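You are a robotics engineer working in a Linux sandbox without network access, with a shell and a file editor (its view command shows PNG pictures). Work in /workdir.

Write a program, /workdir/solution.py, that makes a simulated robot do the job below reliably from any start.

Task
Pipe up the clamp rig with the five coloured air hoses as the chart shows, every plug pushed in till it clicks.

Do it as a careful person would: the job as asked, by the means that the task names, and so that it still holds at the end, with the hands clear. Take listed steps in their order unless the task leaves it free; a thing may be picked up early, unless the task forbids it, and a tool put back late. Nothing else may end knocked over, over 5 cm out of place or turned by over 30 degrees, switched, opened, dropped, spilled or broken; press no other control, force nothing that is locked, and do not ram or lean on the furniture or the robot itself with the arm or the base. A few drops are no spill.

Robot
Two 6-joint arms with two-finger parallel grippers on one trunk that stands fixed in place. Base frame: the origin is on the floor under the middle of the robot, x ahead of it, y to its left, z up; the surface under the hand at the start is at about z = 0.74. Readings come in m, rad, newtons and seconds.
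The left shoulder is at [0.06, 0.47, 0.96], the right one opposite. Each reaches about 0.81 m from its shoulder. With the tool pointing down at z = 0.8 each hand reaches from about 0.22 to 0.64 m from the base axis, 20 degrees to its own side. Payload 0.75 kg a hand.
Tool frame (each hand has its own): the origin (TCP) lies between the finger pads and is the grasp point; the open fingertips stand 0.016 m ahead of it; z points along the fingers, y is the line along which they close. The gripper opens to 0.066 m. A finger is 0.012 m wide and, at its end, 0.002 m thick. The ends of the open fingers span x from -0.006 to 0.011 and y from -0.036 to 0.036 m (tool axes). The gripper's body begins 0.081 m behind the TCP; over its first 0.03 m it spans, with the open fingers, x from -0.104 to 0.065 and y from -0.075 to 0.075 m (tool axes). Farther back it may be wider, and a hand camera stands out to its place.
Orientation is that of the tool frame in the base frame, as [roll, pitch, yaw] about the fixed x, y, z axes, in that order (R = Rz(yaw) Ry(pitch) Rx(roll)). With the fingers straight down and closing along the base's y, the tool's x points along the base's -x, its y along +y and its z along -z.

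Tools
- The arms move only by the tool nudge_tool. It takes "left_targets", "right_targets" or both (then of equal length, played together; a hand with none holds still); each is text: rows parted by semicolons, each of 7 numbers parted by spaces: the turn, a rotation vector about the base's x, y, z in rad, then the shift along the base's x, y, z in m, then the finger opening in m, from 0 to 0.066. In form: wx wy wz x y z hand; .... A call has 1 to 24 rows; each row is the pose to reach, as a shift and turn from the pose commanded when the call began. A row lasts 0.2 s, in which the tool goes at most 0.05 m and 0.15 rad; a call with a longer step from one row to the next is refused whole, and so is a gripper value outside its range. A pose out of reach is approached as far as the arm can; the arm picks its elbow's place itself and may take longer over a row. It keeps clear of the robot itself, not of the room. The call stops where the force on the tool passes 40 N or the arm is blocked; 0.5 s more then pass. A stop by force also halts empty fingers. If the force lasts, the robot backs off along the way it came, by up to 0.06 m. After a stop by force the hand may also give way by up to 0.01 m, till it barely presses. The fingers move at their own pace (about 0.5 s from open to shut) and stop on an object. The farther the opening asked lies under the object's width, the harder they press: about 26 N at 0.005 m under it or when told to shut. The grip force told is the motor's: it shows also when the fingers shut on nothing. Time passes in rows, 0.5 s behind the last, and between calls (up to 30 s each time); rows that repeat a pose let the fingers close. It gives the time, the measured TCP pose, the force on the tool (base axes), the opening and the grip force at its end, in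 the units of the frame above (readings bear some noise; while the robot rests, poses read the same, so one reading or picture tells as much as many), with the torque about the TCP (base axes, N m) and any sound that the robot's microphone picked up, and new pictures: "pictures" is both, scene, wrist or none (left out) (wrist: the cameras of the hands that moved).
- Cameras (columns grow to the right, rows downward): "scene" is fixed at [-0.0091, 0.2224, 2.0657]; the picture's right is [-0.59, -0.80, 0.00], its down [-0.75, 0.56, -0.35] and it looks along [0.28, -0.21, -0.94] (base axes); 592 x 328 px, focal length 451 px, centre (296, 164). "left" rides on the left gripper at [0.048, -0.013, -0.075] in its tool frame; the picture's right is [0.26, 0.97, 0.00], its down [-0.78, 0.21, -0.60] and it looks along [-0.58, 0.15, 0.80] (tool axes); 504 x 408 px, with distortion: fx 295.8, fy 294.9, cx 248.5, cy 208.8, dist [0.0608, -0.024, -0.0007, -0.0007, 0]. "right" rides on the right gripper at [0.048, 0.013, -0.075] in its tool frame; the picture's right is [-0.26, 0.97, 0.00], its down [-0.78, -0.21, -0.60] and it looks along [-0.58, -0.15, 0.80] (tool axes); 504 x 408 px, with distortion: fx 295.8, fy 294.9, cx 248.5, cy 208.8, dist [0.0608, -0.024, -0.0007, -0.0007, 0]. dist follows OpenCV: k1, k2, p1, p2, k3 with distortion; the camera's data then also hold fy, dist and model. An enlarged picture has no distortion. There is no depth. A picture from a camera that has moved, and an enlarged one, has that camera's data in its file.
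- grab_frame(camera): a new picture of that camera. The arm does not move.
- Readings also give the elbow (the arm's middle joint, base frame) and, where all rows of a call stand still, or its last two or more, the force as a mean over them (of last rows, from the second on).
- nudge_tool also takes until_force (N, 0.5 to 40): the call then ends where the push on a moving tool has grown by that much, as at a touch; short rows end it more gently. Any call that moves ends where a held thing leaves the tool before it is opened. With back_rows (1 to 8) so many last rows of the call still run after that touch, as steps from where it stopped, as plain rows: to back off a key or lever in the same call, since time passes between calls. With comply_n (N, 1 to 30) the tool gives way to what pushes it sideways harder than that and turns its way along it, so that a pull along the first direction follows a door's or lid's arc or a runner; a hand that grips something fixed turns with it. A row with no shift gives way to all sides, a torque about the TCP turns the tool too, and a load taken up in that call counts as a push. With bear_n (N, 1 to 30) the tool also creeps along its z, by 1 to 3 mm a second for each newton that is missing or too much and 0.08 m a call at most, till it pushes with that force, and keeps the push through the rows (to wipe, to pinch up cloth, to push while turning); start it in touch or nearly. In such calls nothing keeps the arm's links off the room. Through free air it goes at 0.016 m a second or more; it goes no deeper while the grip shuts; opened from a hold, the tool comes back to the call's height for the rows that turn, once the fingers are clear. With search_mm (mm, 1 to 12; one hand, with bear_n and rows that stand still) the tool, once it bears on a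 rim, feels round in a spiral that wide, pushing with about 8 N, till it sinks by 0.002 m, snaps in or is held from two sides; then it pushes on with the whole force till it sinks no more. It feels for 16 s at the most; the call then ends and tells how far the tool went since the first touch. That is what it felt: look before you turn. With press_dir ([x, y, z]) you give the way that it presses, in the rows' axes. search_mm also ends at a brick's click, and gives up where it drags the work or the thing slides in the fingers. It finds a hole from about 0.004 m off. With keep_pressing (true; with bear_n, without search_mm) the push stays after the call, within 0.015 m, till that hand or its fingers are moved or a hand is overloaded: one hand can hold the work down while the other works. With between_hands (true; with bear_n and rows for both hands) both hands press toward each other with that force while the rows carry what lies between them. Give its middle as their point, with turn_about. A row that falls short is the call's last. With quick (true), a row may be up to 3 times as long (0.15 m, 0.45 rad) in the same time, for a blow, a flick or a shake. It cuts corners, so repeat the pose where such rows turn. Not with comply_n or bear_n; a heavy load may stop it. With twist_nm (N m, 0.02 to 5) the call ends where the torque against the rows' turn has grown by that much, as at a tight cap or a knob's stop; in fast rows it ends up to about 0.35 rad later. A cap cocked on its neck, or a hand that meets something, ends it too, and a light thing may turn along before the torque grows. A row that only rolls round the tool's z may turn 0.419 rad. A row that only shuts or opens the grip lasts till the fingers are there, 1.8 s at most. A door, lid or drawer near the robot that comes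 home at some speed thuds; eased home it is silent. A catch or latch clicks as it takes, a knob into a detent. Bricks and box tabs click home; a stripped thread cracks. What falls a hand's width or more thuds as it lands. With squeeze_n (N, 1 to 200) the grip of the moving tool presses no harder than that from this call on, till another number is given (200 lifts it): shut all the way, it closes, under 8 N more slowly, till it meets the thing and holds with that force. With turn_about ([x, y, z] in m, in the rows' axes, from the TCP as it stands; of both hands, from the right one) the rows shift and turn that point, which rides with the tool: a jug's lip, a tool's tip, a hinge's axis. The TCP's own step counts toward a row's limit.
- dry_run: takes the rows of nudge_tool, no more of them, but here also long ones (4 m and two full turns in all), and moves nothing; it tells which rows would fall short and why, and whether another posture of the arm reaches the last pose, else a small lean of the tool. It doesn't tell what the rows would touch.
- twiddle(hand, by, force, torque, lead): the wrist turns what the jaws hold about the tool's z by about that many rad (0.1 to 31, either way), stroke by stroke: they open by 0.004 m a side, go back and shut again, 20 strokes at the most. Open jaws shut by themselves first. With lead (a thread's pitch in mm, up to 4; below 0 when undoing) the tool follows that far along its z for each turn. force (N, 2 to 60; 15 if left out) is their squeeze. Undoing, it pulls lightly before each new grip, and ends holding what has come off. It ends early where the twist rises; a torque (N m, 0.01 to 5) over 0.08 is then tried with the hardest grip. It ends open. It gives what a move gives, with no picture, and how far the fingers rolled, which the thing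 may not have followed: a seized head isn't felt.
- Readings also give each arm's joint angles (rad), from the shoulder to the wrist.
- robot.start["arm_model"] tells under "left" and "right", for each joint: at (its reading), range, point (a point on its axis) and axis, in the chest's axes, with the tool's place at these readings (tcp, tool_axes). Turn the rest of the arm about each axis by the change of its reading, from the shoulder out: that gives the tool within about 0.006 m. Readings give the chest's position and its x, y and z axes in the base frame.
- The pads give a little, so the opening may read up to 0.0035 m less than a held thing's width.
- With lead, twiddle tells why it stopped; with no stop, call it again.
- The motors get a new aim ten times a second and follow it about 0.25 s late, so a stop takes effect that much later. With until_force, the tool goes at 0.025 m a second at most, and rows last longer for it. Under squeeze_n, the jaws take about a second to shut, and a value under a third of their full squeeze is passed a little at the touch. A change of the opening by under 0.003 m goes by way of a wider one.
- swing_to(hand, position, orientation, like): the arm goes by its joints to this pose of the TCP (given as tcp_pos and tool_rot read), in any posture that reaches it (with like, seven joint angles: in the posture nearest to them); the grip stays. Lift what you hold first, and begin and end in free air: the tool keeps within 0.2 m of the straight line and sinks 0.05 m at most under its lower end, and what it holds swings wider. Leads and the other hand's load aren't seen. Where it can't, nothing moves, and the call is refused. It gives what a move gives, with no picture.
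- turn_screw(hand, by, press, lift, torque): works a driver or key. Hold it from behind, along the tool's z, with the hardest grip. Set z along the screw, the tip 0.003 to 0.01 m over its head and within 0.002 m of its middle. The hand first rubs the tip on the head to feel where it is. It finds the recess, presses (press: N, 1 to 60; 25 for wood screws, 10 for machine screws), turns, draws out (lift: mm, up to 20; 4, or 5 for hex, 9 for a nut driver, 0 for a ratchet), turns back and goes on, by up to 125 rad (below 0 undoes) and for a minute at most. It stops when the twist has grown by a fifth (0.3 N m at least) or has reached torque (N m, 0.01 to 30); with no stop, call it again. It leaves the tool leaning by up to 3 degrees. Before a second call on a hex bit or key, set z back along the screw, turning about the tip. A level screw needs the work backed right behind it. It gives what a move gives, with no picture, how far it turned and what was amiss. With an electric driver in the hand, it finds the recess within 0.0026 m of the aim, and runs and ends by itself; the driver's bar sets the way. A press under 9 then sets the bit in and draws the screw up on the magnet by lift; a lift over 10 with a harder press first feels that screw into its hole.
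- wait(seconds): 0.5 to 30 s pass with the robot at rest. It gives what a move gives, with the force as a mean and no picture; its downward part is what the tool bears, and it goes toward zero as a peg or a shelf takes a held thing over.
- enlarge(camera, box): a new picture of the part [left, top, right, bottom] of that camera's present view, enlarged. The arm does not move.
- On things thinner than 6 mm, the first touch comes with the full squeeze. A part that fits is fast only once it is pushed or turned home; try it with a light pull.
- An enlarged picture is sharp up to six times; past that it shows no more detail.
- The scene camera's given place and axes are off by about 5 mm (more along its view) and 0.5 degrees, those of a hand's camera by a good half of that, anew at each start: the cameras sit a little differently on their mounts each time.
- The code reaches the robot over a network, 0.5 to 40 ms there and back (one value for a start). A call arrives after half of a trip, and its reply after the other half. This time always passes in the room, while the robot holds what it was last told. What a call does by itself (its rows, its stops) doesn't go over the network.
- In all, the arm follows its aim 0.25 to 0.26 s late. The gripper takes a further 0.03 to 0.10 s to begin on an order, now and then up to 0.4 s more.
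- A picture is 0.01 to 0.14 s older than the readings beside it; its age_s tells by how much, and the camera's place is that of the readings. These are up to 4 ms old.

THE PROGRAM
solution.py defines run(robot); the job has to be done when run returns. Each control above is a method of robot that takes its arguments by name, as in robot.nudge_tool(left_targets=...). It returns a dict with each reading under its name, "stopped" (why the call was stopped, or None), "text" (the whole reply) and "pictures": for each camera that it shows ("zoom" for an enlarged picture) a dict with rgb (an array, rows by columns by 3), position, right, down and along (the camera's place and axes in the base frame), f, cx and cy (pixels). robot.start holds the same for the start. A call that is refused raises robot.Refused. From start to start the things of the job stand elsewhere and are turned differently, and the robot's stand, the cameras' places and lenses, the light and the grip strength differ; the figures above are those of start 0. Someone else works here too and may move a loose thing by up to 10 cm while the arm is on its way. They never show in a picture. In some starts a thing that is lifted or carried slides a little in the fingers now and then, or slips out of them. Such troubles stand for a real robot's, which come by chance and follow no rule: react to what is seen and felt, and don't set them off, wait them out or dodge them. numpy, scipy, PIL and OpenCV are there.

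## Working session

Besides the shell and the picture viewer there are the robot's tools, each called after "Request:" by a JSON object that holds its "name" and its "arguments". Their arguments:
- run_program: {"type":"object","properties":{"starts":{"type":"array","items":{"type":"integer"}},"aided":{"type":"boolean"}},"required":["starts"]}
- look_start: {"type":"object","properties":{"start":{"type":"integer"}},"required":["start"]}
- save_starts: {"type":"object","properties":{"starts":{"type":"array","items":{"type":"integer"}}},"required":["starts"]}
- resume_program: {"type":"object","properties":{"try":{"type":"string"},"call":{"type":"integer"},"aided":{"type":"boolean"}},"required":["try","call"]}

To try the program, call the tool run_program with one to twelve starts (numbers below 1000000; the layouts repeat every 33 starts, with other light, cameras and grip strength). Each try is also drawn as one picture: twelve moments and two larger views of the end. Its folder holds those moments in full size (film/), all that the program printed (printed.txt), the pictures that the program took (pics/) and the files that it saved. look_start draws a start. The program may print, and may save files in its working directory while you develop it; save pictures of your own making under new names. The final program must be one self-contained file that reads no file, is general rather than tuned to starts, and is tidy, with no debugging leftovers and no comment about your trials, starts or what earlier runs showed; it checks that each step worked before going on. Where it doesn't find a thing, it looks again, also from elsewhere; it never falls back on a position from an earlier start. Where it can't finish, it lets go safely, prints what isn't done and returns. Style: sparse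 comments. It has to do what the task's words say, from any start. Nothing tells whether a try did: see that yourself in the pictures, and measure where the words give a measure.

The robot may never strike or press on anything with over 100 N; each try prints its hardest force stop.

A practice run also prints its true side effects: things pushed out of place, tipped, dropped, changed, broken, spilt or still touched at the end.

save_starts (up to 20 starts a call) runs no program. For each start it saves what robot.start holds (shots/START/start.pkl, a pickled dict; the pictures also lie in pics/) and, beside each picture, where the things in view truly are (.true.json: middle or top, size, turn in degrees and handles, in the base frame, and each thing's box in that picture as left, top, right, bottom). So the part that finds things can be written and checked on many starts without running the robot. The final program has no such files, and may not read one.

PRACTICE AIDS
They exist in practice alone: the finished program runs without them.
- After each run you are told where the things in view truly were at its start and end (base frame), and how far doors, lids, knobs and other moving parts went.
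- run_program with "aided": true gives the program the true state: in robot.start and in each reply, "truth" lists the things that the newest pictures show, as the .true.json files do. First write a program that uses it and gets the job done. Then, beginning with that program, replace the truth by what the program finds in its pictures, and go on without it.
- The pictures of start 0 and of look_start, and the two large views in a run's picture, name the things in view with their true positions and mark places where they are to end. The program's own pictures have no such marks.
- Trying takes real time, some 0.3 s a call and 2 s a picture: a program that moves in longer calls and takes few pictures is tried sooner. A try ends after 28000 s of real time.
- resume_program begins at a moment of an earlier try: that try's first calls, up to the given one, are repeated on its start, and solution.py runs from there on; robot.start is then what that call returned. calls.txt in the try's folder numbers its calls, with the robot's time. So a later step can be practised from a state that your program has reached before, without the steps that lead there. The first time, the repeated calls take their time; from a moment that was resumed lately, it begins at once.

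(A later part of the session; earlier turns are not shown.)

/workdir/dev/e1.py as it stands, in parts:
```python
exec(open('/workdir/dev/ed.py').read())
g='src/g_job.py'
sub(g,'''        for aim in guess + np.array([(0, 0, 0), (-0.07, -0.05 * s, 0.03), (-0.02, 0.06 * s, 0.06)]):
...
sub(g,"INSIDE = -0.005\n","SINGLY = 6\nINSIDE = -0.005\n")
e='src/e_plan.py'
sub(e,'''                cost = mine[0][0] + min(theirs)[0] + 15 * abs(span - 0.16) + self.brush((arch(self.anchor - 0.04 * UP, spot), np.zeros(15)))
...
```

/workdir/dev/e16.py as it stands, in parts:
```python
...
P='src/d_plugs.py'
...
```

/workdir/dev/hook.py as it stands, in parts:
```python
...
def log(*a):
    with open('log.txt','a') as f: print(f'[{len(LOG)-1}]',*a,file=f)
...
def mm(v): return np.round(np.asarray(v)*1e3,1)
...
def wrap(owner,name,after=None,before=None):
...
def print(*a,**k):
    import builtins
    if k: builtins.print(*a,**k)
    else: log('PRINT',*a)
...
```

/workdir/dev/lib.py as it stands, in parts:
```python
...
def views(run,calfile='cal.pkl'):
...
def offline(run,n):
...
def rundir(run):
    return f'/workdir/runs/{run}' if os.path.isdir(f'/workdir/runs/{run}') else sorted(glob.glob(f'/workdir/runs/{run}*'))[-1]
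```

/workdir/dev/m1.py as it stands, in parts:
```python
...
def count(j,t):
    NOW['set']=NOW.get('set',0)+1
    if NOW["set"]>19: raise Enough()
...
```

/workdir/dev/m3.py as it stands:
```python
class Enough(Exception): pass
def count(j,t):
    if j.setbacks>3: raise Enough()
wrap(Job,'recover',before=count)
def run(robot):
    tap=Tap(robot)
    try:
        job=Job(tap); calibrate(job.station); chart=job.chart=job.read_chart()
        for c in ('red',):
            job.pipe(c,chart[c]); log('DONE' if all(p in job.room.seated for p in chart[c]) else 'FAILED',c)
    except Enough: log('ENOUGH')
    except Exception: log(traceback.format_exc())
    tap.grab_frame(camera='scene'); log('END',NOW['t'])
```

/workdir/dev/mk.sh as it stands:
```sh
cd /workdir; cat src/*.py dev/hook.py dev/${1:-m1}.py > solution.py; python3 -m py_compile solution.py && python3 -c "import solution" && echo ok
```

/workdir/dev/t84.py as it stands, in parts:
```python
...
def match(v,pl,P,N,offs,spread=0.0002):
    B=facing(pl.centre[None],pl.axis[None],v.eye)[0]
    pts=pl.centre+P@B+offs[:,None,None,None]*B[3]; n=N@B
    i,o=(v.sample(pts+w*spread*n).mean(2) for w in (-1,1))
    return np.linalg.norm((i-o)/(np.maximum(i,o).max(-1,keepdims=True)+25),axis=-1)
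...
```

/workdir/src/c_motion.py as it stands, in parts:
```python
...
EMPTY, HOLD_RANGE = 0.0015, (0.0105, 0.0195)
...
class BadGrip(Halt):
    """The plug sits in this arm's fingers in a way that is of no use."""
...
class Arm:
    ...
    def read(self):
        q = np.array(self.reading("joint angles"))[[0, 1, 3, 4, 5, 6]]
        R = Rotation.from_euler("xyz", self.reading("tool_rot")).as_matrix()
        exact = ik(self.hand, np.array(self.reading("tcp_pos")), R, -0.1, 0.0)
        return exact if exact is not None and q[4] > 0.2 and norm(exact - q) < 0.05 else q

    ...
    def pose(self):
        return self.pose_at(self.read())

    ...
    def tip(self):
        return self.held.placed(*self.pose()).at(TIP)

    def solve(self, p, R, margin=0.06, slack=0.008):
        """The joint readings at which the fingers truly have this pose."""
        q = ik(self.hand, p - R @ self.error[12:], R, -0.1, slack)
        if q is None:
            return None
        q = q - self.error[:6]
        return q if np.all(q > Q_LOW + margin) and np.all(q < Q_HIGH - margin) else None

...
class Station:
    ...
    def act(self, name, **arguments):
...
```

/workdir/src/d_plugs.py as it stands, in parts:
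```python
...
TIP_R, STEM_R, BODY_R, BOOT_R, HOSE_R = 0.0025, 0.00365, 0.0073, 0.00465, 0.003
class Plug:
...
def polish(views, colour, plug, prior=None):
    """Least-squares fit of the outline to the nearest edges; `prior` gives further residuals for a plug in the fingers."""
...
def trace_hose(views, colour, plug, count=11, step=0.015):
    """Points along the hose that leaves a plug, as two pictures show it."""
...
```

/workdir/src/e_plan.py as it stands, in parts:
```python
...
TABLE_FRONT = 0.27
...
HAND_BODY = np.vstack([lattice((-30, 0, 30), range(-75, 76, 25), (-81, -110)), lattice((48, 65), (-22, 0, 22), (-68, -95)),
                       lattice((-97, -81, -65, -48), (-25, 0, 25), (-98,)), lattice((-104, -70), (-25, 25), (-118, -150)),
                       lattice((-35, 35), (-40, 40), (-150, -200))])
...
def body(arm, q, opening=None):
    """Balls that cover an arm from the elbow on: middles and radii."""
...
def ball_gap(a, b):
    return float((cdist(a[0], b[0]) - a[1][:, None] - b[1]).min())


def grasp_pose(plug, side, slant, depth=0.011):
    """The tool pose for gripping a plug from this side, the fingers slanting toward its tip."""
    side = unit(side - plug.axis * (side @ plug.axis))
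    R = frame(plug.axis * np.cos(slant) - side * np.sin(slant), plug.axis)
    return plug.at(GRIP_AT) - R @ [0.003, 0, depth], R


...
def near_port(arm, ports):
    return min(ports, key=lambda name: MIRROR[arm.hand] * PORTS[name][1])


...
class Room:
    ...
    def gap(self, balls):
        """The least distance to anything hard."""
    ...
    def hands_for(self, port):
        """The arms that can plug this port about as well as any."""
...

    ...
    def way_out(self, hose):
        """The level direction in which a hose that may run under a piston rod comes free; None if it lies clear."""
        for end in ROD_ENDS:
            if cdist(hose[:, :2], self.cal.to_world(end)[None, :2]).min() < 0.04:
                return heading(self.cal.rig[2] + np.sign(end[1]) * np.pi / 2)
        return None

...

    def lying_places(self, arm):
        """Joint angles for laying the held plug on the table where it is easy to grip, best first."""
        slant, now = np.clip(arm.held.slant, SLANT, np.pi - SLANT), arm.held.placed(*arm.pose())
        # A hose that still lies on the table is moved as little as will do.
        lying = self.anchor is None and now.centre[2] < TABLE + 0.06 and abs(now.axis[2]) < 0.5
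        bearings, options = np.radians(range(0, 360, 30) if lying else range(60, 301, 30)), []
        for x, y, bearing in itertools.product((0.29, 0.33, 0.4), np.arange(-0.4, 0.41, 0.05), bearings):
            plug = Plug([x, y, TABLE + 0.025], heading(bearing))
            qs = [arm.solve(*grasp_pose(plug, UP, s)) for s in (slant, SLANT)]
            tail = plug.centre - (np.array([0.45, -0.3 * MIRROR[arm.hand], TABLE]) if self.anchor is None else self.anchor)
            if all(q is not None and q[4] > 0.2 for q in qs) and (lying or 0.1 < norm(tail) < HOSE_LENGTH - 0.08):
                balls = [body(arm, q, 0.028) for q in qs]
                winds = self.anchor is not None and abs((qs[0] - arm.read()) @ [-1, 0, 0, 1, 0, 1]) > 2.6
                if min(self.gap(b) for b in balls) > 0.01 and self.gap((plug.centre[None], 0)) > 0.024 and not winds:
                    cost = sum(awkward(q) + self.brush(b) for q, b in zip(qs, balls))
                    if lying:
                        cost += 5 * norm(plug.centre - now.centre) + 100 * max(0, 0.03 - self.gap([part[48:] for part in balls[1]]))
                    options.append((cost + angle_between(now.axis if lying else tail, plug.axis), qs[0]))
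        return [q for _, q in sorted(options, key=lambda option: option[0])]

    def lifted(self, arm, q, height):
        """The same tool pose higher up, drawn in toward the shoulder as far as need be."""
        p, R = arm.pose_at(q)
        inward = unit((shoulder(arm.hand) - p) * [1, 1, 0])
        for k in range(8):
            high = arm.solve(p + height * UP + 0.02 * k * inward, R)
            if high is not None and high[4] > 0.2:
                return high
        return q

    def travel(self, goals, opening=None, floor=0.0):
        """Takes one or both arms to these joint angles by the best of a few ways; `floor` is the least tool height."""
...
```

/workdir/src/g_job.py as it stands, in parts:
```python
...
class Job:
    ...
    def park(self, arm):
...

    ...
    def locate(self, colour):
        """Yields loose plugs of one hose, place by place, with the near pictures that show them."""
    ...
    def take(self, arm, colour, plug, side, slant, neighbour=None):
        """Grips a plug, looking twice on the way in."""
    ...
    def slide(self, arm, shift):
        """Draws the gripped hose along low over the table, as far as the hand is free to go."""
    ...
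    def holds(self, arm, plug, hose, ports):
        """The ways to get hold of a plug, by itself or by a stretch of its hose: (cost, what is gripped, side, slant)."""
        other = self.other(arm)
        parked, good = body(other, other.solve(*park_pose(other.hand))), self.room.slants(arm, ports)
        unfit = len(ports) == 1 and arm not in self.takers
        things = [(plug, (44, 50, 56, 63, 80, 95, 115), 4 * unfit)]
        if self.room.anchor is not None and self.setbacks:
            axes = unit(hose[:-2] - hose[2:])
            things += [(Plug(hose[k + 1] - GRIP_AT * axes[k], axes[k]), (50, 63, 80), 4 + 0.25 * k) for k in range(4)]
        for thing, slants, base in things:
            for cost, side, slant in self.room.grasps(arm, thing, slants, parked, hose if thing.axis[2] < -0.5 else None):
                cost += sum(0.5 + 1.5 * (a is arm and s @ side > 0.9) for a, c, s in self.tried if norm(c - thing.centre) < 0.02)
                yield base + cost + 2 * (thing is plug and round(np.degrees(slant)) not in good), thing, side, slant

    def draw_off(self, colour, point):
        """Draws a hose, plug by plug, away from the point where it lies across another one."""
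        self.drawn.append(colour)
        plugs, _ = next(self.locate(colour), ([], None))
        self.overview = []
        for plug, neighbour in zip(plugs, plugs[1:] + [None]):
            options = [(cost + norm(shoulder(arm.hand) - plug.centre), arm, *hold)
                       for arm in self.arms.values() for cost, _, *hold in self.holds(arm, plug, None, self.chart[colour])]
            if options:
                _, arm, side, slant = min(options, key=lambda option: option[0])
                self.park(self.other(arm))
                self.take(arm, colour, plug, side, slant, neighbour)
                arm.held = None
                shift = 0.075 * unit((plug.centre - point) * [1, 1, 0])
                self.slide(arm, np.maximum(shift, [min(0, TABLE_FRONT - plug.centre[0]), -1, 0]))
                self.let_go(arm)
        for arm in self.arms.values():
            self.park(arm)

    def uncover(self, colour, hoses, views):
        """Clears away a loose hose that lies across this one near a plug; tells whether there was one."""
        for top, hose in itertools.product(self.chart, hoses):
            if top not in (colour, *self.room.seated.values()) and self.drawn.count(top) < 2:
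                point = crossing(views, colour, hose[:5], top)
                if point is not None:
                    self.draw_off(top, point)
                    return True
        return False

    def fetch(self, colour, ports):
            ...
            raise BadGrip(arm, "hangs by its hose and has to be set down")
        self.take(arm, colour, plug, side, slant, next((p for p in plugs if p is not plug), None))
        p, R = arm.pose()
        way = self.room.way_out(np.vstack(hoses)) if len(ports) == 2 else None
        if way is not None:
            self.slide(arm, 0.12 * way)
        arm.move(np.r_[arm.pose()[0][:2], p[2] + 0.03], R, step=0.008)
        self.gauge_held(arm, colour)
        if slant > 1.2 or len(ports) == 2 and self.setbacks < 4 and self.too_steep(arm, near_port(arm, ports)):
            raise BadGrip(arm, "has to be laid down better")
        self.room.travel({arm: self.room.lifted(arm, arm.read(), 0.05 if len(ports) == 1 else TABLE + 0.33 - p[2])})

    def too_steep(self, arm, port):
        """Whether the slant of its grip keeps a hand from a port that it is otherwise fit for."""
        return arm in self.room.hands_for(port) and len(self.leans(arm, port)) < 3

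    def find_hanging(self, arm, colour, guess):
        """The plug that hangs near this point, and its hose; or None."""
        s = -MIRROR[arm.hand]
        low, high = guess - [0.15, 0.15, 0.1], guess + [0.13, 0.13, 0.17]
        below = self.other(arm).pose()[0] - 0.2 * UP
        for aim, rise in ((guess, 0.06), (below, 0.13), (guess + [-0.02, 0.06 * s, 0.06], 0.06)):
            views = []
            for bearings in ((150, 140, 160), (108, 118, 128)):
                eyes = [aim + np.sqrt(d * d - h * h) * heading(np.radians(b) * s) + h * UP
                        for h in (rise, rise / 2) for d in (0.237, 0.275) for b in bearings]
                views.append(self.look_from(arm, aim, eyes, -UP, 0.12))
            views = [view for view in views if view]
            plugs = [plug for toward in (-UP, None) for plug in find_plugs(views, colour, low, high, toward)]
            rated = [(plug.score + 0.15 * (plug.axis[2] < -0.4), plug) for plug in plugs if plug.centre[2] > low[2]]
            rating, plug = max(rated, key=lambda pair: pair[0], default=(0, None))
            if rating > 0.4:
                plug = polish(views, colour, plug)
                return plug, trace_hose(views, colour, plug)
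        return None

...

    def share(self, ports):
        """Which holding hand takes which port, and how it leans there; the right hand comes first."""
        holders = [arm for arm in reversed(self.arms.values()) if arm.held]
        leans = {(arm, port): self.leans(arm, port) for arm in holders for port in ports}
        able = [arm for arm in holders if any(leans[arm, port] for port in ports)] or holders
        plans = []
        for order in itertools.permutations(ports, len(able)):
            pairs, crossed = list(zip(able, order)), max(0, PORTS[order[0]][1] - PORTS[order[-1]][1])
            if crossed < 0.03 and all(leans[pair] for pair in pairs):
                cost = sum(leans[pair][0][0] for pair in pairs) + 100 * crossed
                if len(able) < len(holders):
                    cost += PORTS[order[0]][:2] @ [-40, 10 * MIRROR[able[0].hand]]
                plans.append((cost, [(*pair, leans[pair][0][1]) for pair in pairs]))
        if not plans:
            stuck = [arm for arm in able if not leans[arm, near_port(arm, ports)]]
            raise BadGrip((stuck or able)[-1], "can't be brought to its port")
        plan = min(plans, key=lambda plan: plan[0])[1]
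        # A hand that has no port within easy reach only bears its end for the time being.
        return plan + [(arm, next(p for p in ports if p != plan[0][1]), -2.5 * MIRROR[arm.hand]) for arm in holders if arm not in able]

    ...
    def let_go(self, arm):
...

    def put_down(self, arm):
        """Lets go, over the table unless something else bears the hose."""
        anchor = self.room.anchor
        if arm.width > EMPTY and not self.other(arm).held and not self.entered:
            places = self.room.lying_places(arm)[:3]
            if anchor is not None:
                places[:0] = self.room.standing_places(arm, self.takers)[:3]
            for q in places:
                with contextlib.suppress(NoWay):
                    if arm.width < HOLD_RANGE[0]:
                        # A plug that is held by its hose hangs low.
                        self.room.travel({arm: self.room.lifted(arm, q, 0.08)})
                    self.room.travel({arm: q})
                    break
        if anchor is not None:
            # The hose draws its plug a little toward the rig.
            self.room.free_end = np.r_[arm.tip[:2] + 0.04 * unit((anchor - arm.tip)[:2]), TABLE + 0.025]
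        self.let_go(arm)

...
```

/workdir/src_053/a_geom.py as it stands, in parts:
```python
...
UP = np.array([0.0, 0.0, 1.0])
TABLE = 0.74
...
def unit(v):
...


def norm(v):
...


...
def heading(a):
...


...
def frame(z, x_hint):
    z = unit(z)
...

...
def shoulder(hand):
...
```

```bash
cd /workdir; python3 - <<'E'
import shutil
def sub(f,a,b):
    s=open(f).read(); assert s.count(a)==1,(f,a,s.count(a)); open(f,'w').write(s.replace(a,b))
def between(f,a,b,new):
    s=open(f).read(); i=s.index(a); j=s.index(b,i); open(f,'w').write(s[:i]+new+s[j:])
def old(f,a,b):
    s=open(f.replace('src/','src_053/')).read(); i=s.index(a); return s[i:s.index(b,i)]
G='src/g_job.py'; P='src/e_plan.py'
between(P,'    def lying_places(','    def lifted(',old(P,'    def lying_places(','    def lifted('))
sub(P,".min() < 0.04:\n                return heading",".min() < 0.06:\n                return heading")
between(G,'    def draw_off(','    def uncover(','''    def draw_off(self, colour, point):
        """Draws a hose away from the point where it lies across another one."""
        self.drawn.append(colour)
        plugs, _ = next(self.locate(colour), ([], None))
        options = [(cost + norm(shoulder(arm.hand) - plug.centre) - 10 * self.room.gap((plug.centre[None] + 0.1 * UP, 0)), arm, *hold)
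                   for plug in plugs for arm in self.arms.values() for cost, *hold in self.holds(arm, plug, None, self.chart[colour])]
        if options:
            _, arm, plug, side, slant = min(options, key=lambda option: option[0])
            self.park(self.other(arm))
            self.take(arm, colour, plug, side, slant, next((p for p in plugs if p is not plug), None))
            arm.held, self.overview = None, []
            shift = 0.08 * unit((plug.centre - point) * [1, 1, 0])
            self.slide(arm, np.maximum(shift, [min(0, TABLE_FRONT - plug.centre[0]), -1, 0]))
            self.let_go(arm)
        for arm in self.arms.values():
            self.park(arm)

''')
sub(G,"        if slant > 1.2 or len(ports) == 2 and self.setbacks < 4 and self.too_steep(arm, near_port(arm, ports)):\n","        if slant > (1.5 if len(ports) == 2 else 1.2):\n")
between(G,'    def too_steep(','    def find_hanging(','')
between(G,'    def share(','        plans = []','''    def share(self, ports):
        """Which holding hand takes which port, and how it leans there; the right hand comes first."""
        holders = [arm for arm in reversed(self.arms.values()) if arm.held]
        leans = {(arm, port): self.leans(arm, port) for arm in holders for port in ports}
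        for arm, port in [(arm, near_port(arm, ports)) for arm in holders if len(holders) == 2 and self.setbacks < 4]:
            if arm in self.room.hands_for(port) and (len(leans[arm, port]) < 3 or arm.held.slant > 1.25):
                raise BadGrip(arm, "sits too steeply and has to be gripped anew")
        able = [arm for arm in holders if arm in self.takers] or holders
''')
sub(G,'''    def put_down(self, arm):
        """Lets go, over the table unless something else bears the hose."""
        anchor = self.room.anchor
        if arm.width > EMPTY and not self.other(arm).held and not self.entered:
''','''    def rise_beside(self, keeper):
        """Brings a hand up beside the other, fingers down, so that the hose swings clear under it when the other lets go."""
        other = self.other(keeper)
        top, balls = other.pose()[0], body(other, other.read())
        bearing = np.arctan2(*(top - keeper.pose()[0])[1::-1])
        for drop, turn, span in itertools.product((0, 0.05), (0, 0.3, -0.3, 0.6, -0.6), (0.22, 0.25)):
            front = heading(bearing + turn)
            q = keeper.solve(top - span * front - drop * UP, frame(-UP - 0.15 * front, -front))
            if q is not None and q[4] > 0.2 and min(ball_gap(body(keeper, q), balls), self.room.gap(body(keeper, q))) > 0.03:
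                with contextlib.suppress(NoWay):
                    self.room.travel({keeper: q})
                    break

    def put_down(self, arm):
        """Lets go, over the table unless something else bears the hose."""
        anchor, other = self.room.anchor, self.other(arm)
        if arm.width > EMPTY and other.held and not self.entered and arm.tip[2] > other.tip[2] + 0.08:
            self.rise_beside(other)
        elif arm.width > EMPTY and not other.held and not self.entered:
''')
open('dev/hook.py','a').write("wrap(Job,'rise_beside',lambda r,j,a: (j.station.act('grab_frame',camera=a.hand),j.station.act('grab_frame',camera='scene'),log(' ROSE',mm(a.pose()[0]),mm(j.other(a).pose()[0]))))\n")
E
cat > dev/t98.py <<'E'
exec(open('/workdir/dev/lib.py').read())
import re
for run in sys.argv[1:]:
    L,cal,V=views(run); txt=open(rundir(run)+'/log.txt').read().split('\n'); mode=None
    job=offline(run,int(re.search(r'\[(\d+)\] ==','\n'.join(txt))[1]))
    for k,l in enumerate(txt):
        if '==' in l: mode=l
        m=re.match(r'\[(\d+)\]   find (\w+) 2 ',l)
        t=len(txt)>k+4 and re.match(r'\[\d+\]  take (\w+) side \[(.*)\] (\S+)',txt[k+2])
        if m and t and "'fetch'" in mode and mode.count("'")>=8 and 'refind' in txt[k+3]:
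            n,col=int(m[1]),m[2]; vs=[V[i] for i in sorted(V) if i<=n][-2:]; P=[]
            for part in l.split('|')[1:3]:
                g=re.match(r' \[(.*?)\] tilt (\S+) az (\S+) s=(\S+)',part); c=np.array(g[1].split(),float)/1e3; ti,a=np.radians([float(g[2]),float(g[3])])
                if float(g[4])>=0.35: P.append(polish(vs,col,Plug(c,np.sin(ti)*heading(a)-np.cos(ti)*UP)))
            c=np.array(re.search(r'refind \[(.*?)\]',txt[k+3])[1].split(),float)/1e3; P.sort(key=lambda p:norm(p.centre-c))
            H=[trace_hose(vs,col,p) for p in P]; arm=job.arms[t[1]]; side=np.array(t[2].split(),float); out=[]
            for sl in (float(t[3]),50,63,80):
                q=arm.solve(*grasp_pose(P[0],side,np.radians(sl)))
                out.append(None if q is None else [int(1e3*ball_gap([x[48:] for x in body(arm,q)],(h,np.full(len(h),HOSE_R)))) for h in H])
            res=next((x for x in txt[k:k+16] if 'took' in x or 'PRINT' in x),'')
            print(run,n,col,t[3],out,'top',[int(1e3*(h[:,2].max()-TABLE)) for h in H],'ok' if 'took' in res else res[-22:])
E
(python3 dev/t98.py 057_start{488,455,356,125,122,452,462,464,472,485} 056_start{452,485,122,464} > /tmp/a.txt 2>&1 &  python3 dev/t98.py 045_start{333,336,337,339,354,355,357} > /tmp/b.txt 2>&1; wait); cat /tmp/a.txt /tmp/b.txt
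```

```text
057_start488 54 white 56.0 [[4, 40], [0, 32], [17, 49], [57, 66]] top [22, 5] s now the measured one
057_start488 100 white 50.0 [[-3, 34], [-3, 34], [27, 51], [68, 68]] top [20, 7] ok
057_start488 146 red 63.0 [[72, 55], [63, 36], [72, 55], [81, 71]] top [8, 17] ok
057_start488 188 red 56.0 [[39], [28], [53], [79]] top [13] ok
057_start455 54 white 50.0 [[1, 34], [1, 34], [31, 53], [72, 72]] top [19, 11] ok
057_start455 99 red 63.0 [[68, 65], [56, 38], [68, 65], [79, 93]] top [9, 6] ok
057_start455 140 red 56.0 [[55, 31], [48, 19], [64, 46], [79, 84]] top [10, 24] ok
057_start455 181 red 80.0 [[80, 48], [61, 2], [71, 23], [80, 48]] top [9, 28] ok
057_start356 54 white 50.0 [[25, 0], [25, 0], [53, 30], [76, 67]] top [10, 24] ok
057_start356 100 red 63.0 [[66, 36], [52, 5], [66, 36], [79, 76]] top [7, 16] ok
057_start356 144 red 50.0 [[37], [37], [63], [77]] top [6] ok
057_start125 54 white 50.0 [[35, 15], [35, 15], [64, 42], [79, 69]] top [8, 8] ok
057_start125 100 red 63.0 [[56, 68], [34, 57], [56, 68], [73, 79]] top [15, 9] ok
057_start125 145 red 50.0 [[57, 44], [57, 44], [68, 57], [79, 74]] top [8, 9] ok
057_start122 50 red 63.0 [[-4, 34], [-6, 28], [-4, 34], [24, 56]] top [87, 78] ok
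057_start122 94 red 80.0 [[41], [13], [11], [41]] top [18] ok
057_start122 135 red 50.0 [[0, 60], [0, 60], [16, 72], [53, 84]] top [33, 6] ok
057_start452 50 red 63.0 [[1, 6], [-2, 3], [1, 6], [41, 32]] top [86, 93] right hand is not held
057_start452 90 red 63.0 [[22], [12], [22], [57]] top [19] right hand is not held
057_start452 131 red 50.0 [[63], [63], [71], [80]] top [8] ok
057_start462 50 red 50.0 [[32, 39], [32, 39], [62, 64], [79, 79]] top [10, 9] ok
057_start464 50 red 63.0 [[0, 8], [-5, 0], [0, 8], [36, 14]] top [71, 84] ok
057_start464 102 red 50.0 [[-4], [-4], [0], [37]] top [54] right hand is not held
057_start464 142 red 50.0 [[20, 28], [20, 28], [35, 49], [68, 73]] top [23, 10] right hand is not held
057_start464 182 red 50.0 [[23, 52], [23, 52], [51, 68], [75, 82]] top [13, 8] ok
057_start472 48 red 63.0 [[33, 83], [19, 76], [33, 83], [65, 91]] top [36, 7] ok
057_start472 93 red 50.0 [[5, 6], [5, 6], [21, 28], [41, 56]] top [53, 70] ok
057_start485 50 red 63.0 [[-5, 41], [-6, 32], [-5, 41], [30, 71]] top [79, 68] ok
057_start485 94 red 63.0 [[37], [25], [37], [65]] top [7] ok
057_start485 135 red 56.0 [[24], [26], [30], [61]] top [18] right hand is not held
056_start452 50 red 63.0 [[1, 8], [0, 0], [1, 8], [30, 28]] top [82, 76] right hand is not held
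056_start452 91 red 50.0 [[50], [50], [63], [77]] top [11] ok
056_start485 50 red 63.0 [[-2, 36], [-3, 28], [-2, 36], [22, 60]] top [81, 72] ok
056_start122 50 red 63.0 [[-2, 32], [-1, 28], [-2, 32], [14, 54]] top [97, 81] ok
056_start464 50 red 56.0 [[0, 4], [-4, -1], [1, 1], [39, -6]] top [71, 118] ok
045_start333 54 red 50.0 [[61, 36], [61, 36], [71, 64], [81, 80]] top [8, 8] ok
045_start333 133 blue 50.0 [[20, 29], [20, 29], [50, 56], [76, 76]] top [7, 7] ok
045_start333 269 yellow 50.0 [[27, 57], [27, 57], [54, 68], [75, 80]] top [9, 7] ok
045_start333 351 green 56.0 [[58, 25], [52, 16], [65, 39], [79, 69]] top [6, 10] ok
045_start333 441 green 50.0 [[13, 23], [13, 23], [41, 46], [72, 75]] top [11, 6] ok
045_start333 550 white 63.0 [[57, 74], [29, 51], [57, 74], [79, 86]] top [5, 6] ok
045_start336 52 red 56.0 [[48, 7], [38, 0], [59, 14], [78, 35]] top [8, 109] ok
045_start336 135 blue 50.0 [[34, 54], [34, 54], [63, 67], [79, 79]] top [6, 6] ok
045_start336 212 yellow 50.0 [[61, 30], [61, 30], [71, 54], [81, 75]] top [8, 10] ok
045_start336 299 green 50.0 [[59, 43], [59, 43], [69, 60], [79, 75]] top [6, 8] ok
045_start336 384 white 63.0 [[64, 62], [51, 40], [64, 62], [77, 78]] top [7, 7] ok
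045_start337 58 red 50.0 [[60, 32], [60, 32], [71, 61], [81, 77]] top [6, 7] ok
045_start337 137 blue 50.0 [[66, 31], [66, 31], [73, 58], [81, 75]] top [5, 6] ok
045_start337 215 yellow 50.0 [[59, 53], [59, 53], [69, 65], [79, 78]] top [6, 7] ok
045_start337 295 green 50.0 [[28, 58], [28, 58], [58, 68], [77, 79]] top [6, 7] ok
045_start337 381 white 63.0 [[52, 50], [22, 22], [52, 50], [79, 69]] top [7, 7] ok
045_start339 48 red 50.0 [[27, 57], [27, 57], [56, 68], [75, 80]] top [7, 6] ok
045_start339 140 blue 50.0 [[55, 53], [55, 53], [67, 67], [79, 78]] top [6, 6] ok
045_start339 222 yellow 50.0 [[59, 53], [59, 53], [71, 66], [81, 79]] top [7, 7] ok
045_start339 324 green 63.0 [[55, 61], [25, 34], [55, 61], [77, 83]] top [5, 5] ok
045_start339 406 white 50.0 [[38, 27], [38, 27], [56, 54], [75, 74]] top [10, 11] ok
045_start354 54 red 50.0 [[18, 28], [18, 28], [48, 55], [75, 76]] top [7, 7] ok
045_start354 130 blue 50.0 [[55, 34], [55, 34], [67, 59], [79, 77]] top [7, 8] ok
045_start354 235 yellow 50.0 [[59, 32], [59, 32], [71, 59], [81, 76]] top [7, 7] ok
045_start354 330 green 63.0 [[73, 63], [67, 46], [73, 63], [81, 77]] top [6, 7] ok
045_start354 408 white 80.0 [[76, 72], [30, 19], [61, 49], [76, 72]] top [7, 6] ok
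045_start354 451 white 56.0 [[11, 20], [-3, 13], [27, 28], [66, 43]] top [41, 19] ok
045_start355 50 red 50.0 [[50, 51], [50, 51], [63, 64], [77, 78]] top [8, 7] ok
045_start355 130 blue 50.0 [[19, 29], [19, 29], [50, 55], [79, 80]] top [8, 10] ok
045_start355 212 yellow 50.0 [[23, 17], [23, 17], [53, 45], [75, 75]] top [7, 8] ok
045_start355 294 green 50.0 [[56, 40], [56, 40], [67, 65], [79, 78]] top [6, 5] ok
045_start355 419 white 56.0 [[57, 62], [46, 51], [64, 67], [77, 79]] top [7, 7] ok
045_start357 54 red 56.0 [[38, 48], [24, 34], [54, 64], [79, 80]] top [9, 7] ok
045_start357 173 blue 50.0 [[60, 54], [60, 54], [70, 68], [79, 79]] top [5, 5] ok
045_start357 257 yellow 50.0 [[23, 36], [23, 36], [54, 62], [75, 77]] top [9, 9] ok
045_start357 354 green 50.0 [[36, 62], [36, 62], [64, 72], [79, 81]] top [6, 4] ok
045_start357 472 white 56.0 [[60, 42], [50, 34], [67, 50], [78, 63]] top [12, 15] ok
```

```bash
cd /workdir; python3 - <<'E'
def sub(f,a,b):
    s=open(f).read(); assert s.count(a)==1,(f,a,s.count(a)); open(f,'w').write(s.replace(a,b))
G='src/g_job.py'
sub(G,'''                yield base + cost + 2 *''','''                if len(ports) == 2:
                    # The gripper's body would push a raised hose, and the plug along with it.
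                    p, R = grasp_pose(plug, side, slant)
                    cost += np.clip(250 * (0.02 - cdist(p + HAND_BODY @ R.T, hose).min()), 0, 2.5)
                yield base + cost + 2 *''')
sub(G,'''        plugs, _ = next(self.locate(colour), ([], None))
        options = [(cost + norm(shoulder(arm.hand) - plug.centre) - 10 * self.room.gap((plug.centre[None] + 0.1 * UP, 0)), arm, *hold)
                   for plug in plugs for arm in self.arms.values() for cost, *hold in self.holds(arm, plug, None, self.chart[colour])]
''','''        plugs, views = next(self.locate(colour), ([], None))
        options = [(cost + norm(shoulder(arm.hand) - plug.centre), arm, *hold) for plug in plugs for arm in self.arms.values()
                   for cost, *hold in self.holds(arm, plug, trace_hose(views, colour, plug), self.chart[colour])]
''')
E
sed -i 's/j.setbacks>3/j.setbacks>4/' dev/m3.py; sh dev/mk.sh m3
```

```text
ok
```

Request:
{"name": "run_program", "arguments": {"starts": [488,455,356,125,485,452,122,464,472,431], "aided": true}}

```text
start 488: the program ran to its end; ended at 341 s after 233 calls; force stops 0; side effects: none; picture: runs/058_start488/film.png
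truly, at the start (base frame, m): red air hose middle [0.392, -0.213, 0.752]; red hose plug middle [0.293, -0.24, 0.748], turned 174.0 degrees; red hose plug middle [0.279, -0.201, 0.747], turned -157.0 degrees; blue air hose middle [0.522, 0.282, 0.744]; blue hose plug middle [0.411, 0.265, 0.747], turned 177.0 degrees; blue hose plug middle [0.413, 0.307, 0.747], turned 179.0 degrees; yellow air hose middle [0.42, -0.453, 0.744]; yellow hose plug middle [0.309, -0.442, 0.747], turned 164.0 degrees; yellow hose plug middle [0.32, -0.402, 0.747], turned 165.0 degrees; green air hose middle [0.365, 0.146, 0.744]; green hose plug middle [0.272, 0.095, 0.748], turned 160.0 degrees; green hose plug middle [0.287, 0.134, 0.747], turned 154.0 degrees; white air hose middle [0.285, -0.162, 0.749]; white hose plug middle [0.267, -0.053, 0.747], turned 81.0 degrees; white hose plug middle [0.309, -0.054, 0.748], turned 86.0 degrees; hose chart middle [0.688, 0.041, 0.873], turned -79.0 degrees
truly, at the end (base frame, m): red air hose middle [0.524, 0.034, 0.908]; red hose plug middle [0.518, 0.011, 0.8], turned 74.0 degrees; red hose plug middle [0.518, 0.095, 0.81], turned -58.0 degrees; blue air hose middle [0.522, 0.282, 0.744]; blue hose plug middle [0.411, 0.265, 0.747], turned 177.0 degrees; blue hose plug middle [0.413, 0.307, 0.747], turned 179.0 degrees; yellow air hose middle [0.42, -0.453, 0.744]; yellow hose plug middle [0.309, -0.442, 0.747], turned 164.0 degrees; yellow hose plug middle [0.32, -0.402, 0.747], turned 165.0 degrees; green air hose middle [0.365, 0.146, 0.744]; green hose plug middle [0.272, 0.095, 0.748], turned 160.0 degrees; green hose plug middle [0.287, 0.134, 0.747], turned 154.0 degrees; white air hose middle [0.317, -0.122, 0.744]; white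 hose plug middle [0.294, -0.011, 0.747], turned -161.0 degrees; white hose plug middle [0.348, -0.014, 0.748], turned 155.0 degrees

start 455: the program ran to its end; ended at 309 s after 197 calls; force stops 0; side effects: none; picture: runs/058_start455/film.png
truly, at the start (base frame, m): red air hose middle [0.392, -0.213, 0.752]; red hose plug middle [0.293, -0.24, 0.748], turned 174.0 degrees; red hose plug middle [0.279, -0.201, 0.747], turned -157.0 degrees; blue air hose middle [0.522, 0.282, 0.744]; blue hose plug middle [0.411, 0.265, 0.747], turned 177.0 degrees; blue hose plug middle [0.413, 0.307, 0.747], turned 179.0 degrees; yellow air hose middle [0.42, -0.453, 0.744]; yellow hose plug middle [0.309, -0.442, 0.747], turned 164.0 degrees; yellow hose plug middle [0.32, -0.402, 0.747], turned 165.0 degrees; green air hose middle [0.365, 0.146, 0.744]; green hose plug middle [0.272, 0.095, 0.748], turned 160.0 degrees; green hose plug middle [0.287, 0.134, 0.747], turned 154.0 degrees; white air hose middle [0.285, -0.162, 0.749]; white hose plug middle [0.267, -0.053, 0.747], turned 81.0 degrees; white hose plug middle [0.309, -0.054, 0.748], turned 86.0 degrees; hose chart middle [0.688, 0.041, 0.873], turned -79.0 degrees
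truly, at the end (base frame, m): red air hose middle [0.546, 0.068, 0.904]; red hose plug middle [0.518, 0.095, 0.81], turned 138.0 degrees; red hose plug middle [0.518, 0.011, 0.8], turned -122.0 degrees; blue air hose middle [0.522, 0.282, 0.744]; blue hose plug middle [0.411, 0.265, 0.747], turned 177.0 degrees; blue hose plug middle [0.413, 0.307, 0.747], turned 179.0 degrees; yellow air hose middle [0.42, -0.453, 0.744]; yellow hose plug middle [0.309, -0.442, 0.747], turned 164.0 degrees; yellow hose plug middle [0.32, -0.402, 0.747], turned 165.0 degrees; green air hose middle [0.365, 0.146, 0.744]; green hose plug middle [0.272, 0.095, 0.748], turned 160.0 degrees; green hose plug middle [0.287, 0.134, 0.747], turned 154.0 degrees; white air hose middle [0.277, -0.095, 0.744]; white hose plug middle [0.342, 0.0, 0.748], turned 135.0 degrees

start 356: the program ran to its end; ended at 310 s after 196 calls; force stops 0; side effects: none; picture: runs/058_start356/film.png
truly, at the start (base frame, m): red air hose middle [0.392, -0.213, 0.752]; red hose plug middle [0.293, -0.24, 0.748], turned 174.0 degrees; red hose plug middle [0.279, -0.201, 0.747], turned -157.0 degrees; blue air hose middle [0.522, 0.282, 0.744]; blue hose plug middle [0.411, 0.265, 0.747], turned 177.0 degrees; blue hose plug middle [0.413, 0.307, 0.747], turned 179.0 degrees; yellow air hose middle [0.42, -0.453, 0.744]; yellow hose plug middle [0.309, -0.442, 0.747], turned 164.0 degrees; yellow hose plug middle [0.32, -0.402, 0.747], turned 165.0 degrees; green air hose middle [0.365, 0.146, 0.744]; green hose plug middle [0.272, 0.095, 0.748], turned 160.0 degrees; green hose plug middle [0.287, 0.134, 0.747], turned 154.0 degrees; white air hose middle [0.285, -0.162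, 0.749]; white hose plug middle [0.267, -0.053, 0.747], turned 81.0 degrees; white hose plug middle [0.309, -0.054, 0.748], turned 86.0 degrees; hose chart middle [0.688, 0.041, 0.873], turned -79.0 degrees
truly, at the end (base frame, m): red air hose middle [0.505, 0.035, 0.909]; red hose plug middle [0.518, 0.095, 0.81], turned -96.0 degrees; blue air hose middle [0.522, 0.282, 0.744]; blue hose plug middle [0.411, 0.265, 0.747], turned 177.0 degrees; blue hose plug middle [0.413, 0.307, 0.747], turned 179.0 degrees; yellow air hose middle [0.42, -0.453, 0.744]; yellow hose plug middle [0.309, -0.442, 0.747], turned 164.0 degrees; yellow hose plug middle [0.32, -0.402, 0.747], turned 165.0 degrees; green air hose middle [0.365, 0.146, 0.744]; green hose plug middle [0.272, 0.095, 0.748], turned 160.0 degrees; green hose plug middle [0.287, 0.134, 0.747], turned 154.0 degrees; white air hose middle [0.278, -0.093, 0.744]; white hose plug middle [0.27, 0.025, 0.748], turned -146.0 degrees; white hose plug middle [0.347, -0.001, 0.748], turned 135.0 degrees

start 125: the program ran to its end; ended at 354 s after 229 calls; force stops 0; side effects: none; picture: runs/058_start125/film.png
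truly, at the start (base frame, m): red air hose middle [0.392, -0.213, 0.752]; red hose plug middle [0.293, -0.24, 0.748], turned 174.0 degrees; red hose plug middle [0.279, -0.201, 0.747], turned -157.0 degrees; blue air hose middle [0.522, 0.282, 0.744]; blue hose plug middle [0.411, 0.265, 0.747], turned 177.0 degrees; blue hose plug middle [0.413, 0.307, 0.747], turned 179.0 degrees; yellow air hose middle [0.42, -0.453, 0.744]; yellow hose plug middle [0.309, -0.442, 0.747], turned 164.0 degrees; yellow hose plug middle [0.32, -0.402, 0.747], turned 165.0 degrees; green air hose middle [0.365, 0.146, 0.744]; green hose plug middle [0.272, 0.095, 0.748], turned 160.0 degrees; green hose plug middle [0.287, 0.134, 0.747], turned 154.0 degrees; white air hose middle [0.285, -0.162, 0.749]; white hose plug middle [0.267, -0.053, 0.747], turned 81.0 degrees; white hose plug middle [0.309, -0.054, 0.748], turned 86.0 degrees; hose chart middle [0.688, 0.041, 0.873], turned -79.0 degrees
truly, at the end (base frame, m): red air hose middle [0.519, 0.031, 0.909]; red hose plug middle [0.518, 0.011, 0.8], turned 56.0 degrees; red hose plug middle [0.518, 0.095, 0.81], turned -69.0 degrees; blue air hose middle [0.522, 0.282, 0.744]; blue hose plug middle [0.411, 0.265, 0.747], turned 177.0 degrees; blue hose plug middle [0.413, 0.307, 0.747], turned 179.0 degrees; yellow air hose middle [0.42, -0.453, 0.744]; yellow hose plug middle [0.309, -0.442, 0.747], turned 164.0 degrees; yellow hose plug middle [0.32, -0.402, 0.747], turned 165.0 degrees; green air hose middle [0.365, 0.146, 0.744]; green hose plug middle [0.272, 0.095, 0.748], turned 160.0 degrees; green hose plug middle [0.287, 0.134, 0.747], turned 154.0 degrees; white air hose middle [0.355, -0.273, 0.752]; white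 hose plug middle [0.305, -0.172, 0.748], turned 18.0 degrees; white hose plug middle [0.344, -0.164, 0.749], turned -18.0 degrees

start 485: the program ran to its end; ended at 382 s after 238 calls; force stops 0; side effects: none; picture: runs/058_start485/film.png
truly, at the start (base frame, m): red air hose middle [0.43, -0.159, 0.785]; red hose plug middle [0.37, -0.237, 0.748], turned 38.0 degrees; red hose plug middle [0.345, -0.203, 0.748], turned -140.0 degrees; blue air hose middle [0.516, 0.388, 0.744]; blue hose plug middle [0.418, 0.336, 0.747], turned -141.0 degrees; yellow air hose middle [0.518, -0.344, 0.744]; yellow hose plug middle [0.439, -0.424, 0.747], turned -145.0 degrees; yellow hose plug middle [0.415, -0.389, 0.747], turned -144.0 degrees; green air hose middle [0.495, 0.265, 0.744]; green hose plug middle [0.411, 0.191, 0.747], turned -151.0 degrees; green hose plug middle [0.39, 0.228, 0.747], turned -149.0 degrees; white air hose middle [0.367, -0.011, 0.744]; white hose plug middle [0.32, 0.091, 0.747], turned 103.0 degrees; white hose plug middle [0.361, 0.101, 0.747], turned 105.0 degrees
truly, at the end (base frame, m): red air hose middle [0.56, 0.046, 0.911]; red hose plug middle [0.568, 0.095, 0.81], turned 177.0 degrees; blue air hose middle [0.516, 0.388, 0.744]; yellow air hose middle [0.518, -0.344, 0.744]; yellow hose plug middle [0.439, -0.424, 0.747], turned -145.0 degrees; yellow hose plug middle [0.415, -0.389, 0.747], turned -144.0 degrees; green air hose middle [0.495, 0.265, 0.744]; green hose plug middle [0.39, 0.228, 0.747], turned -149.0 degrees; white air hose middle [0.367, -0.011, 0.744]; white hose plug middle [0.32, 0.091, 0.747], turned 103.0 degrees; white hose plug middle [0.361, 0.101, 0.747], turned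 105.0 degrees

start 452: the program ran to its end; ended at 255 s after 162 calls; force stops 0; side effects: none; picture: runs/058_start452/film.png
truly, at the start (base frame, m): red air hose middle [0.43, -0.159, 0.785]; red hose plug middle [0.37, -0.237, 0.748], turned 38.0 degrees; red hose plug middle [0.345, -0.203, 0.748], turned -140.0 degrees; blue air hose middle [0.516, 0.388, 0.744]; blue hose plug middle [0.444, 0.303, 0.747], turned -142.0 degrees; blue hose plug middle [0.418, 0.336, 0.747], turned -141.0 degrees; yellow air hose middle [0.518, -0.344, 0.744]; yellow hose plug middle [0.439, -0.424, 0.747], turned -145.0 degrees; yellow hose plug middle [0.415, -0.389, 0.747], turned -144.0 degrees; green air hose middle [0.495, 0.265, 0.744]; green hose plug middle [0.411, 0.191, 0.747], turned -151.0 degrees; green hose plug middle [0.39, 0.228, 0.747], turned -149.0 degrees; white air hose middle [0.367, -0.011, 0.744]; white hose plug middle [0.32, 0.091, 0.747], turned 103.0 degrees; white hose plug middle [0.361, 0.101, 0.747], turned 105.0 degrees
truly, at the end (base frame, m): red air hose middle [0.619, 0.053, 0.887]; red hose plug middle [0.568, 0.095, 0.81], turned 131.0 degrees; red hose plug middle [0.568, 0.011, 0.8], turned -59.0 degrees; blue air hose middle [0.516, 0.388, 0.744]; blue hose plug middle [0.444, 0.303, 0.747], turned -142.0 degrees; blue hose plug middle [0.418, 0.336, 0.747], turned -141.0 degrees; yellow air hose middle [0.518, -0.344, 0.744]; yellow hose plug middle [0.439, -0.424, 0.747], turned -145.0 degrees; yellow hose plug middle [0.416, -0.391, 0.747], turned -143.0 degrees; green air hose middle [0.495, 0.265, 0.744]; green hose plug middle [0.411, 0.191, 0.747], turned -151.0 degrees; green hose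 plug middle [0.39, 0.228, 0.747], turned -149.0 degrees; white air hose middle [0.367, -0.011, 0.744]; white hose plug middle [0.32, 0.091, 0.747], turned 103.0 degrees; white hose plug middle [0.361, 0.101, 0.747], turned 105.0 degrees

start 122: the program ran to its end; ended at 246 s after 160 calls; force stops 0; side effects: none; picture: runs/058_start122/film.png
truly, at the start (base frame, m): red air hose middle [0.43, -0.159, 0.785]; red hose plug middle [0.37, -0.237, 0.748], turned 38.0 degrees; red hose plug middle [0.345, -0.203, 0.748], turned -140.0 degrees; blue air hose middle [0.516, 0.388, 0.744]; blue hose plug middle [0.444, 0.303, 0.747], turned -142.0 degrees; blue hose plug middle [0.418, 0.336, 0.747], turned -141.0 degrees; yellow air hose middle [0.518, -0.344, 0.744]; yellow hose plug middle [0.439, -0.424, 0.747], turned -145.0 degrees; yellow hose plug middle [0.415, -0.389, 0.747], turned -144.0 degrees; green air hose middle [0.495, 0.265, 0.744]; green hose plug middle [0.411, 0.191, 0.747], turned -151.0 degrees; green hose plug middle [0.39, 0.228, 0.747], turned -149.0 degrees; white air hose middle [0.367, -0.011, 0.744]; white hose plug middle [0.32, 0.091, 0.747], turned 103.0 degrees; white hose plug middle [0.361, 0.101, 0.747], turned 105.0 degrees
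truly, at the end (base frame, m): red air hose middle [0.618, 0.059, 0.887]; red hose plug middle [0.568, 0.096, 0.811], turned 155.0 degrees; red hose plug middle [0.568, 0.011, 0.8], turned -59.0 degrees; blue air hose middle [0.516, 0.388, 0.744]; blue hose plug middle [0.444, 0.303, 0.747], turned -142.0 degrees; blue hose plug middle [0.418, 0.336, 0.747], turned -141.0 degrees; yellow air hose middle [0.518, -0.344, 0.744]; yellow hose plug middle [0.439, -0.424, 0.747], turned -145.0 degrees; yellow hose plug middle [0.415, -0.39, 0.747], turned -144.0 degrees; green air hose middle [0.495, 0.265, 0.744]; green hose plug middle [0.411, 0.191, 0.747], turned -151.0 degrees; green hose plug middle [0.39, 0.228, 0.747], turned -149.0 degrees; white air hose middle [0.367, -0.011, 0.744]; white hose plug middle [0.32, 0.091, 0.747], turned 103.0 degrees; white hose plug middle [0.361, 0.101, 0.747], turned 105.0 degrees

start 464: the program ran to its end; ended at 266 s after 181 calls; force stops 0; side effects: none; picture: runs/058_start464/film.png
truly, at the start (base frame, m): red air hose middle [0.404, -0.198, 0.784]; red hose plug middle [0.341, -0.266, 0.748], turned 147.0 degrees; red hose plug middle [0.316, -0.233, 0.748], turned 147.0 degrees; blue air hose middle [0.421, 0.245, 0.744]; blue hose plug middle [0.32, 0.292, 0.747], turned 144.0 degrees; blue hose plug middle [0.344, 0.326, 0.747], turned 144.0 degrees; yellow air hose middle [0.526, -0.375, 0.744]; yellow hose plug middle [0.439, -0.446, 0.747], turned -152.0 degrees; yellow hose plug middle [0.419, -0.409, 0.747], turned -151.0 degrees; green air hose middle [0.417, 0.131, 0.753]; green hose plug middle [0.308, 0.113, 0.748], turned -13.0 degrees; green hose plug middle [0.315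, 0.155, 0.747], turned 172.0 degrees; white air hose middle [0.267, -0.142, 0.744]; white hose plug middle [0.263, -0.03, 0.747], turned 81.0 degrees; white hose plug middle [0.304, -0.037, 0.747], turned 81.0 degrees; hose chart middle [0.687, -0.024, 0.873], turned -87.0 degrees
truly, at the end (base frame, m): red air hose middle [0.566, 0.07, 0.883]; red hose plug middle [0.518, 0.095, 0.81], turned 144.0 degrees; red hose plug middle [0.518, 0.011, 0.8], turned -76.0 degrees; blue air hose middle [0.421, 0.245, 0.744]; blue hose plug middle [0.32, 0.292, 0.747], turned 144.0 degrees; blue hose plug middle [0.344, 0.326, 0.747], turned 144.0 degrees; yellow air hose middle [0.526, -0.375, 0.744]; yellow hose plug middle [0.439, -0.446, 0.747], turned -152.0 degrees; yellow hose plug middle [0.419, -0.409, 0.747], turned -104.0 degrees; green air hose middle [0.417, 0.131, 0.753]; green hose plug middle [0.308, 0.113, 0.748], turned -13.0 degrees; green hose plug middle [0.315, 0.155, 0.747], turned 172.0 degrees; white air hose middle [0.267, -0.142, 0.744]; white hose plug middle [0.263, -0.03, 0.747], turned 81.0 degrees; white hose plug middle [0.304, -0.037, 0.747], turned 81.0 degrees

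start 472: the program ran to its end; ended at 564 s after 295 calls; force stops 0; side effects: none; picture: runs/058_start472/film.png
truly, at the start (base frame, m): red air hose middle [0.354, -0.262, 0.745]; red hose plug middle [0.323, -0.231, 0.748], turned 33.0 degrees; red hose plug middle [0.301, -0.198, 0.748], turned -143.0 degrees; blue air hose middle [0.404, 0.253, 0.751]; blue hose plug middle [0.331, 0.335, 0.748], turned -58.0 degrees; blue hose plug middle [0.347, 0.347, 0.747], turned 134.0 degrees; yellow air hose middle [0.534, -0.408, 0.744]; yellow hose plug middle [0.433, -0.458, 0.747], turned -165.0 degrees; yellow hose plug middle [0.422, -0.417, 0.747], turned -164.0 degrees; green air hose middle [0.376, 0.249, 0.746]; green hose plug middle [0.301, 0.168, 0.748], turned 131.0 degrees; green hose plug middle [0.283, 0.189, 0.748], turned 145.0 degrees; white air hose middle [0.281, -0.169, 0.744]; white hose plug middle [0.269, -0.085, 0.747], turned 79.0 degrees; white hose plug middle [0.31, -0.094, 0.747], turned 83.0 degrees; hose chart middle [0.751, -0.164, 0.873], turned -87.0 degrees
truly, at the end (base frame, m): red air hose middle [0.465, 0.031, 0.829]; red hose plug middle [0.518, 0.096, 0.811], turned -51.0 degrees; blue air hose middle [0.404, 0.253, 0.751]; blue hose plug middle [0.331, 0.335, 0.748], turned -58.0 degrees; blue hose plug middle [0.347, 0.347, 0.747], turned 134.0 degrees; yellow air hose middle [0.534, -0.408, 0.744]; yellow hose plug middle [0.433, -0.458, 0.747], turned -165.0 degrees; yellow hose plug middle [0.422, -0.417, 0.747], turned -164.0 degrees; green air hose middle [0.376, 0.249, 0.746]; green hose plug middle [0.301, 0.168, 0.748], turned 131.0 degrees; green hose plug middle [0.283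, 0.189, 0.748], turned 145.0 degrees; white air hose middle [0.28, -0.169, 0.744]; white hose plug middle [0.269, -0.085, 0.747], turned 79.0 degrees; white hose plug middle [0.31, -0.094, 0.747], turned 85.0 degrees

start 431: the program ran to its end; ended at 279 s after 171 calls; force stops 0; side effects: none; picture: runs/058_start431/film.png
truly, at the start (base frame, m): red air hose middle [0.404, -0.198, 0.784]; red hose plug middle [0.341, -0.266, 0.748], turned 147.0 degrees; red hose plug middle [0.316, -0.233, 0.748], turned 147.0 degrees; blue air hose middle [0.421, 0.245, 0.744]; blue hose plug middle [0.32, 0.292, 0.747], turned 144.0 degrees; blue hose plug middle [0.344, 0.326, 0.747], turned 144.0 degrees; yellow air hose middle [0.526, -0.375, 0.744]; yellow hose plug middle [0.439, -0.446, 0.747], turned -152.0 degrees; yellow hose plug middle [0.419, -0.409, 0.747], turned -151.0 degrees; green air hose middle [0.417, 0.131, 0.753]; green hose plug middle [0.308, 0.113, 0.748], turned -13.0 degrees; green hose plug middle [0.315, 0.155, 0.747], turned 172.0 degrees; white air hose middle [0.267, -0.142, 0.744]; white hose plug middle [0.263, -0.03, 0.747], turned 81.0 degrees; white hose plug middle [0.304, -0.037, 0.747], turned 81.0 degrees; hose chart middle [0.687, -0.024, 0.873], turned -87.0 degrees
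truly, at the end (base frame, m): red air hose middle [0.52, 0.033, 0.91]; red hose plug middle [0.518, 0.011, 0.8], turned -123.0 degrees; red hose plug middle [0.518, 0.095, 0.81], turned 180.0 degrees; blue air hose middle [0.421, 0.245, 0.744]; blue hose plug middle [0.32, 0.292, 0.747], turned 144.0 degrees; blue hose plug middle [0.344, 0.326, 0.747], turned 144.0 degrees; yellow air hose middle [0.526, -0.375, 0.744]; yellow hose plug middle [0.439, -0.446, 0.747], turned -152.0 degrees; yellow hose plug middle [0.419, -0.409, 0.747], turned -151.0 degrees; green air hose middle [0.417, 0.131, 0.753]; green hose plug middle [0.308, 0.113, 0.748], turned -13.0 degrees; green hose plug middle [0.315, 0.155, 0.747], turned 172.0 degrees; white air hose middle [0.267, -0.142, 0.744]; white hose plug middle [0.263, -0.03, 0.747], turned 81.0 degrees; white hose plug middle [0.304, -0.037, 0.747], turned 81.0 degrees
```

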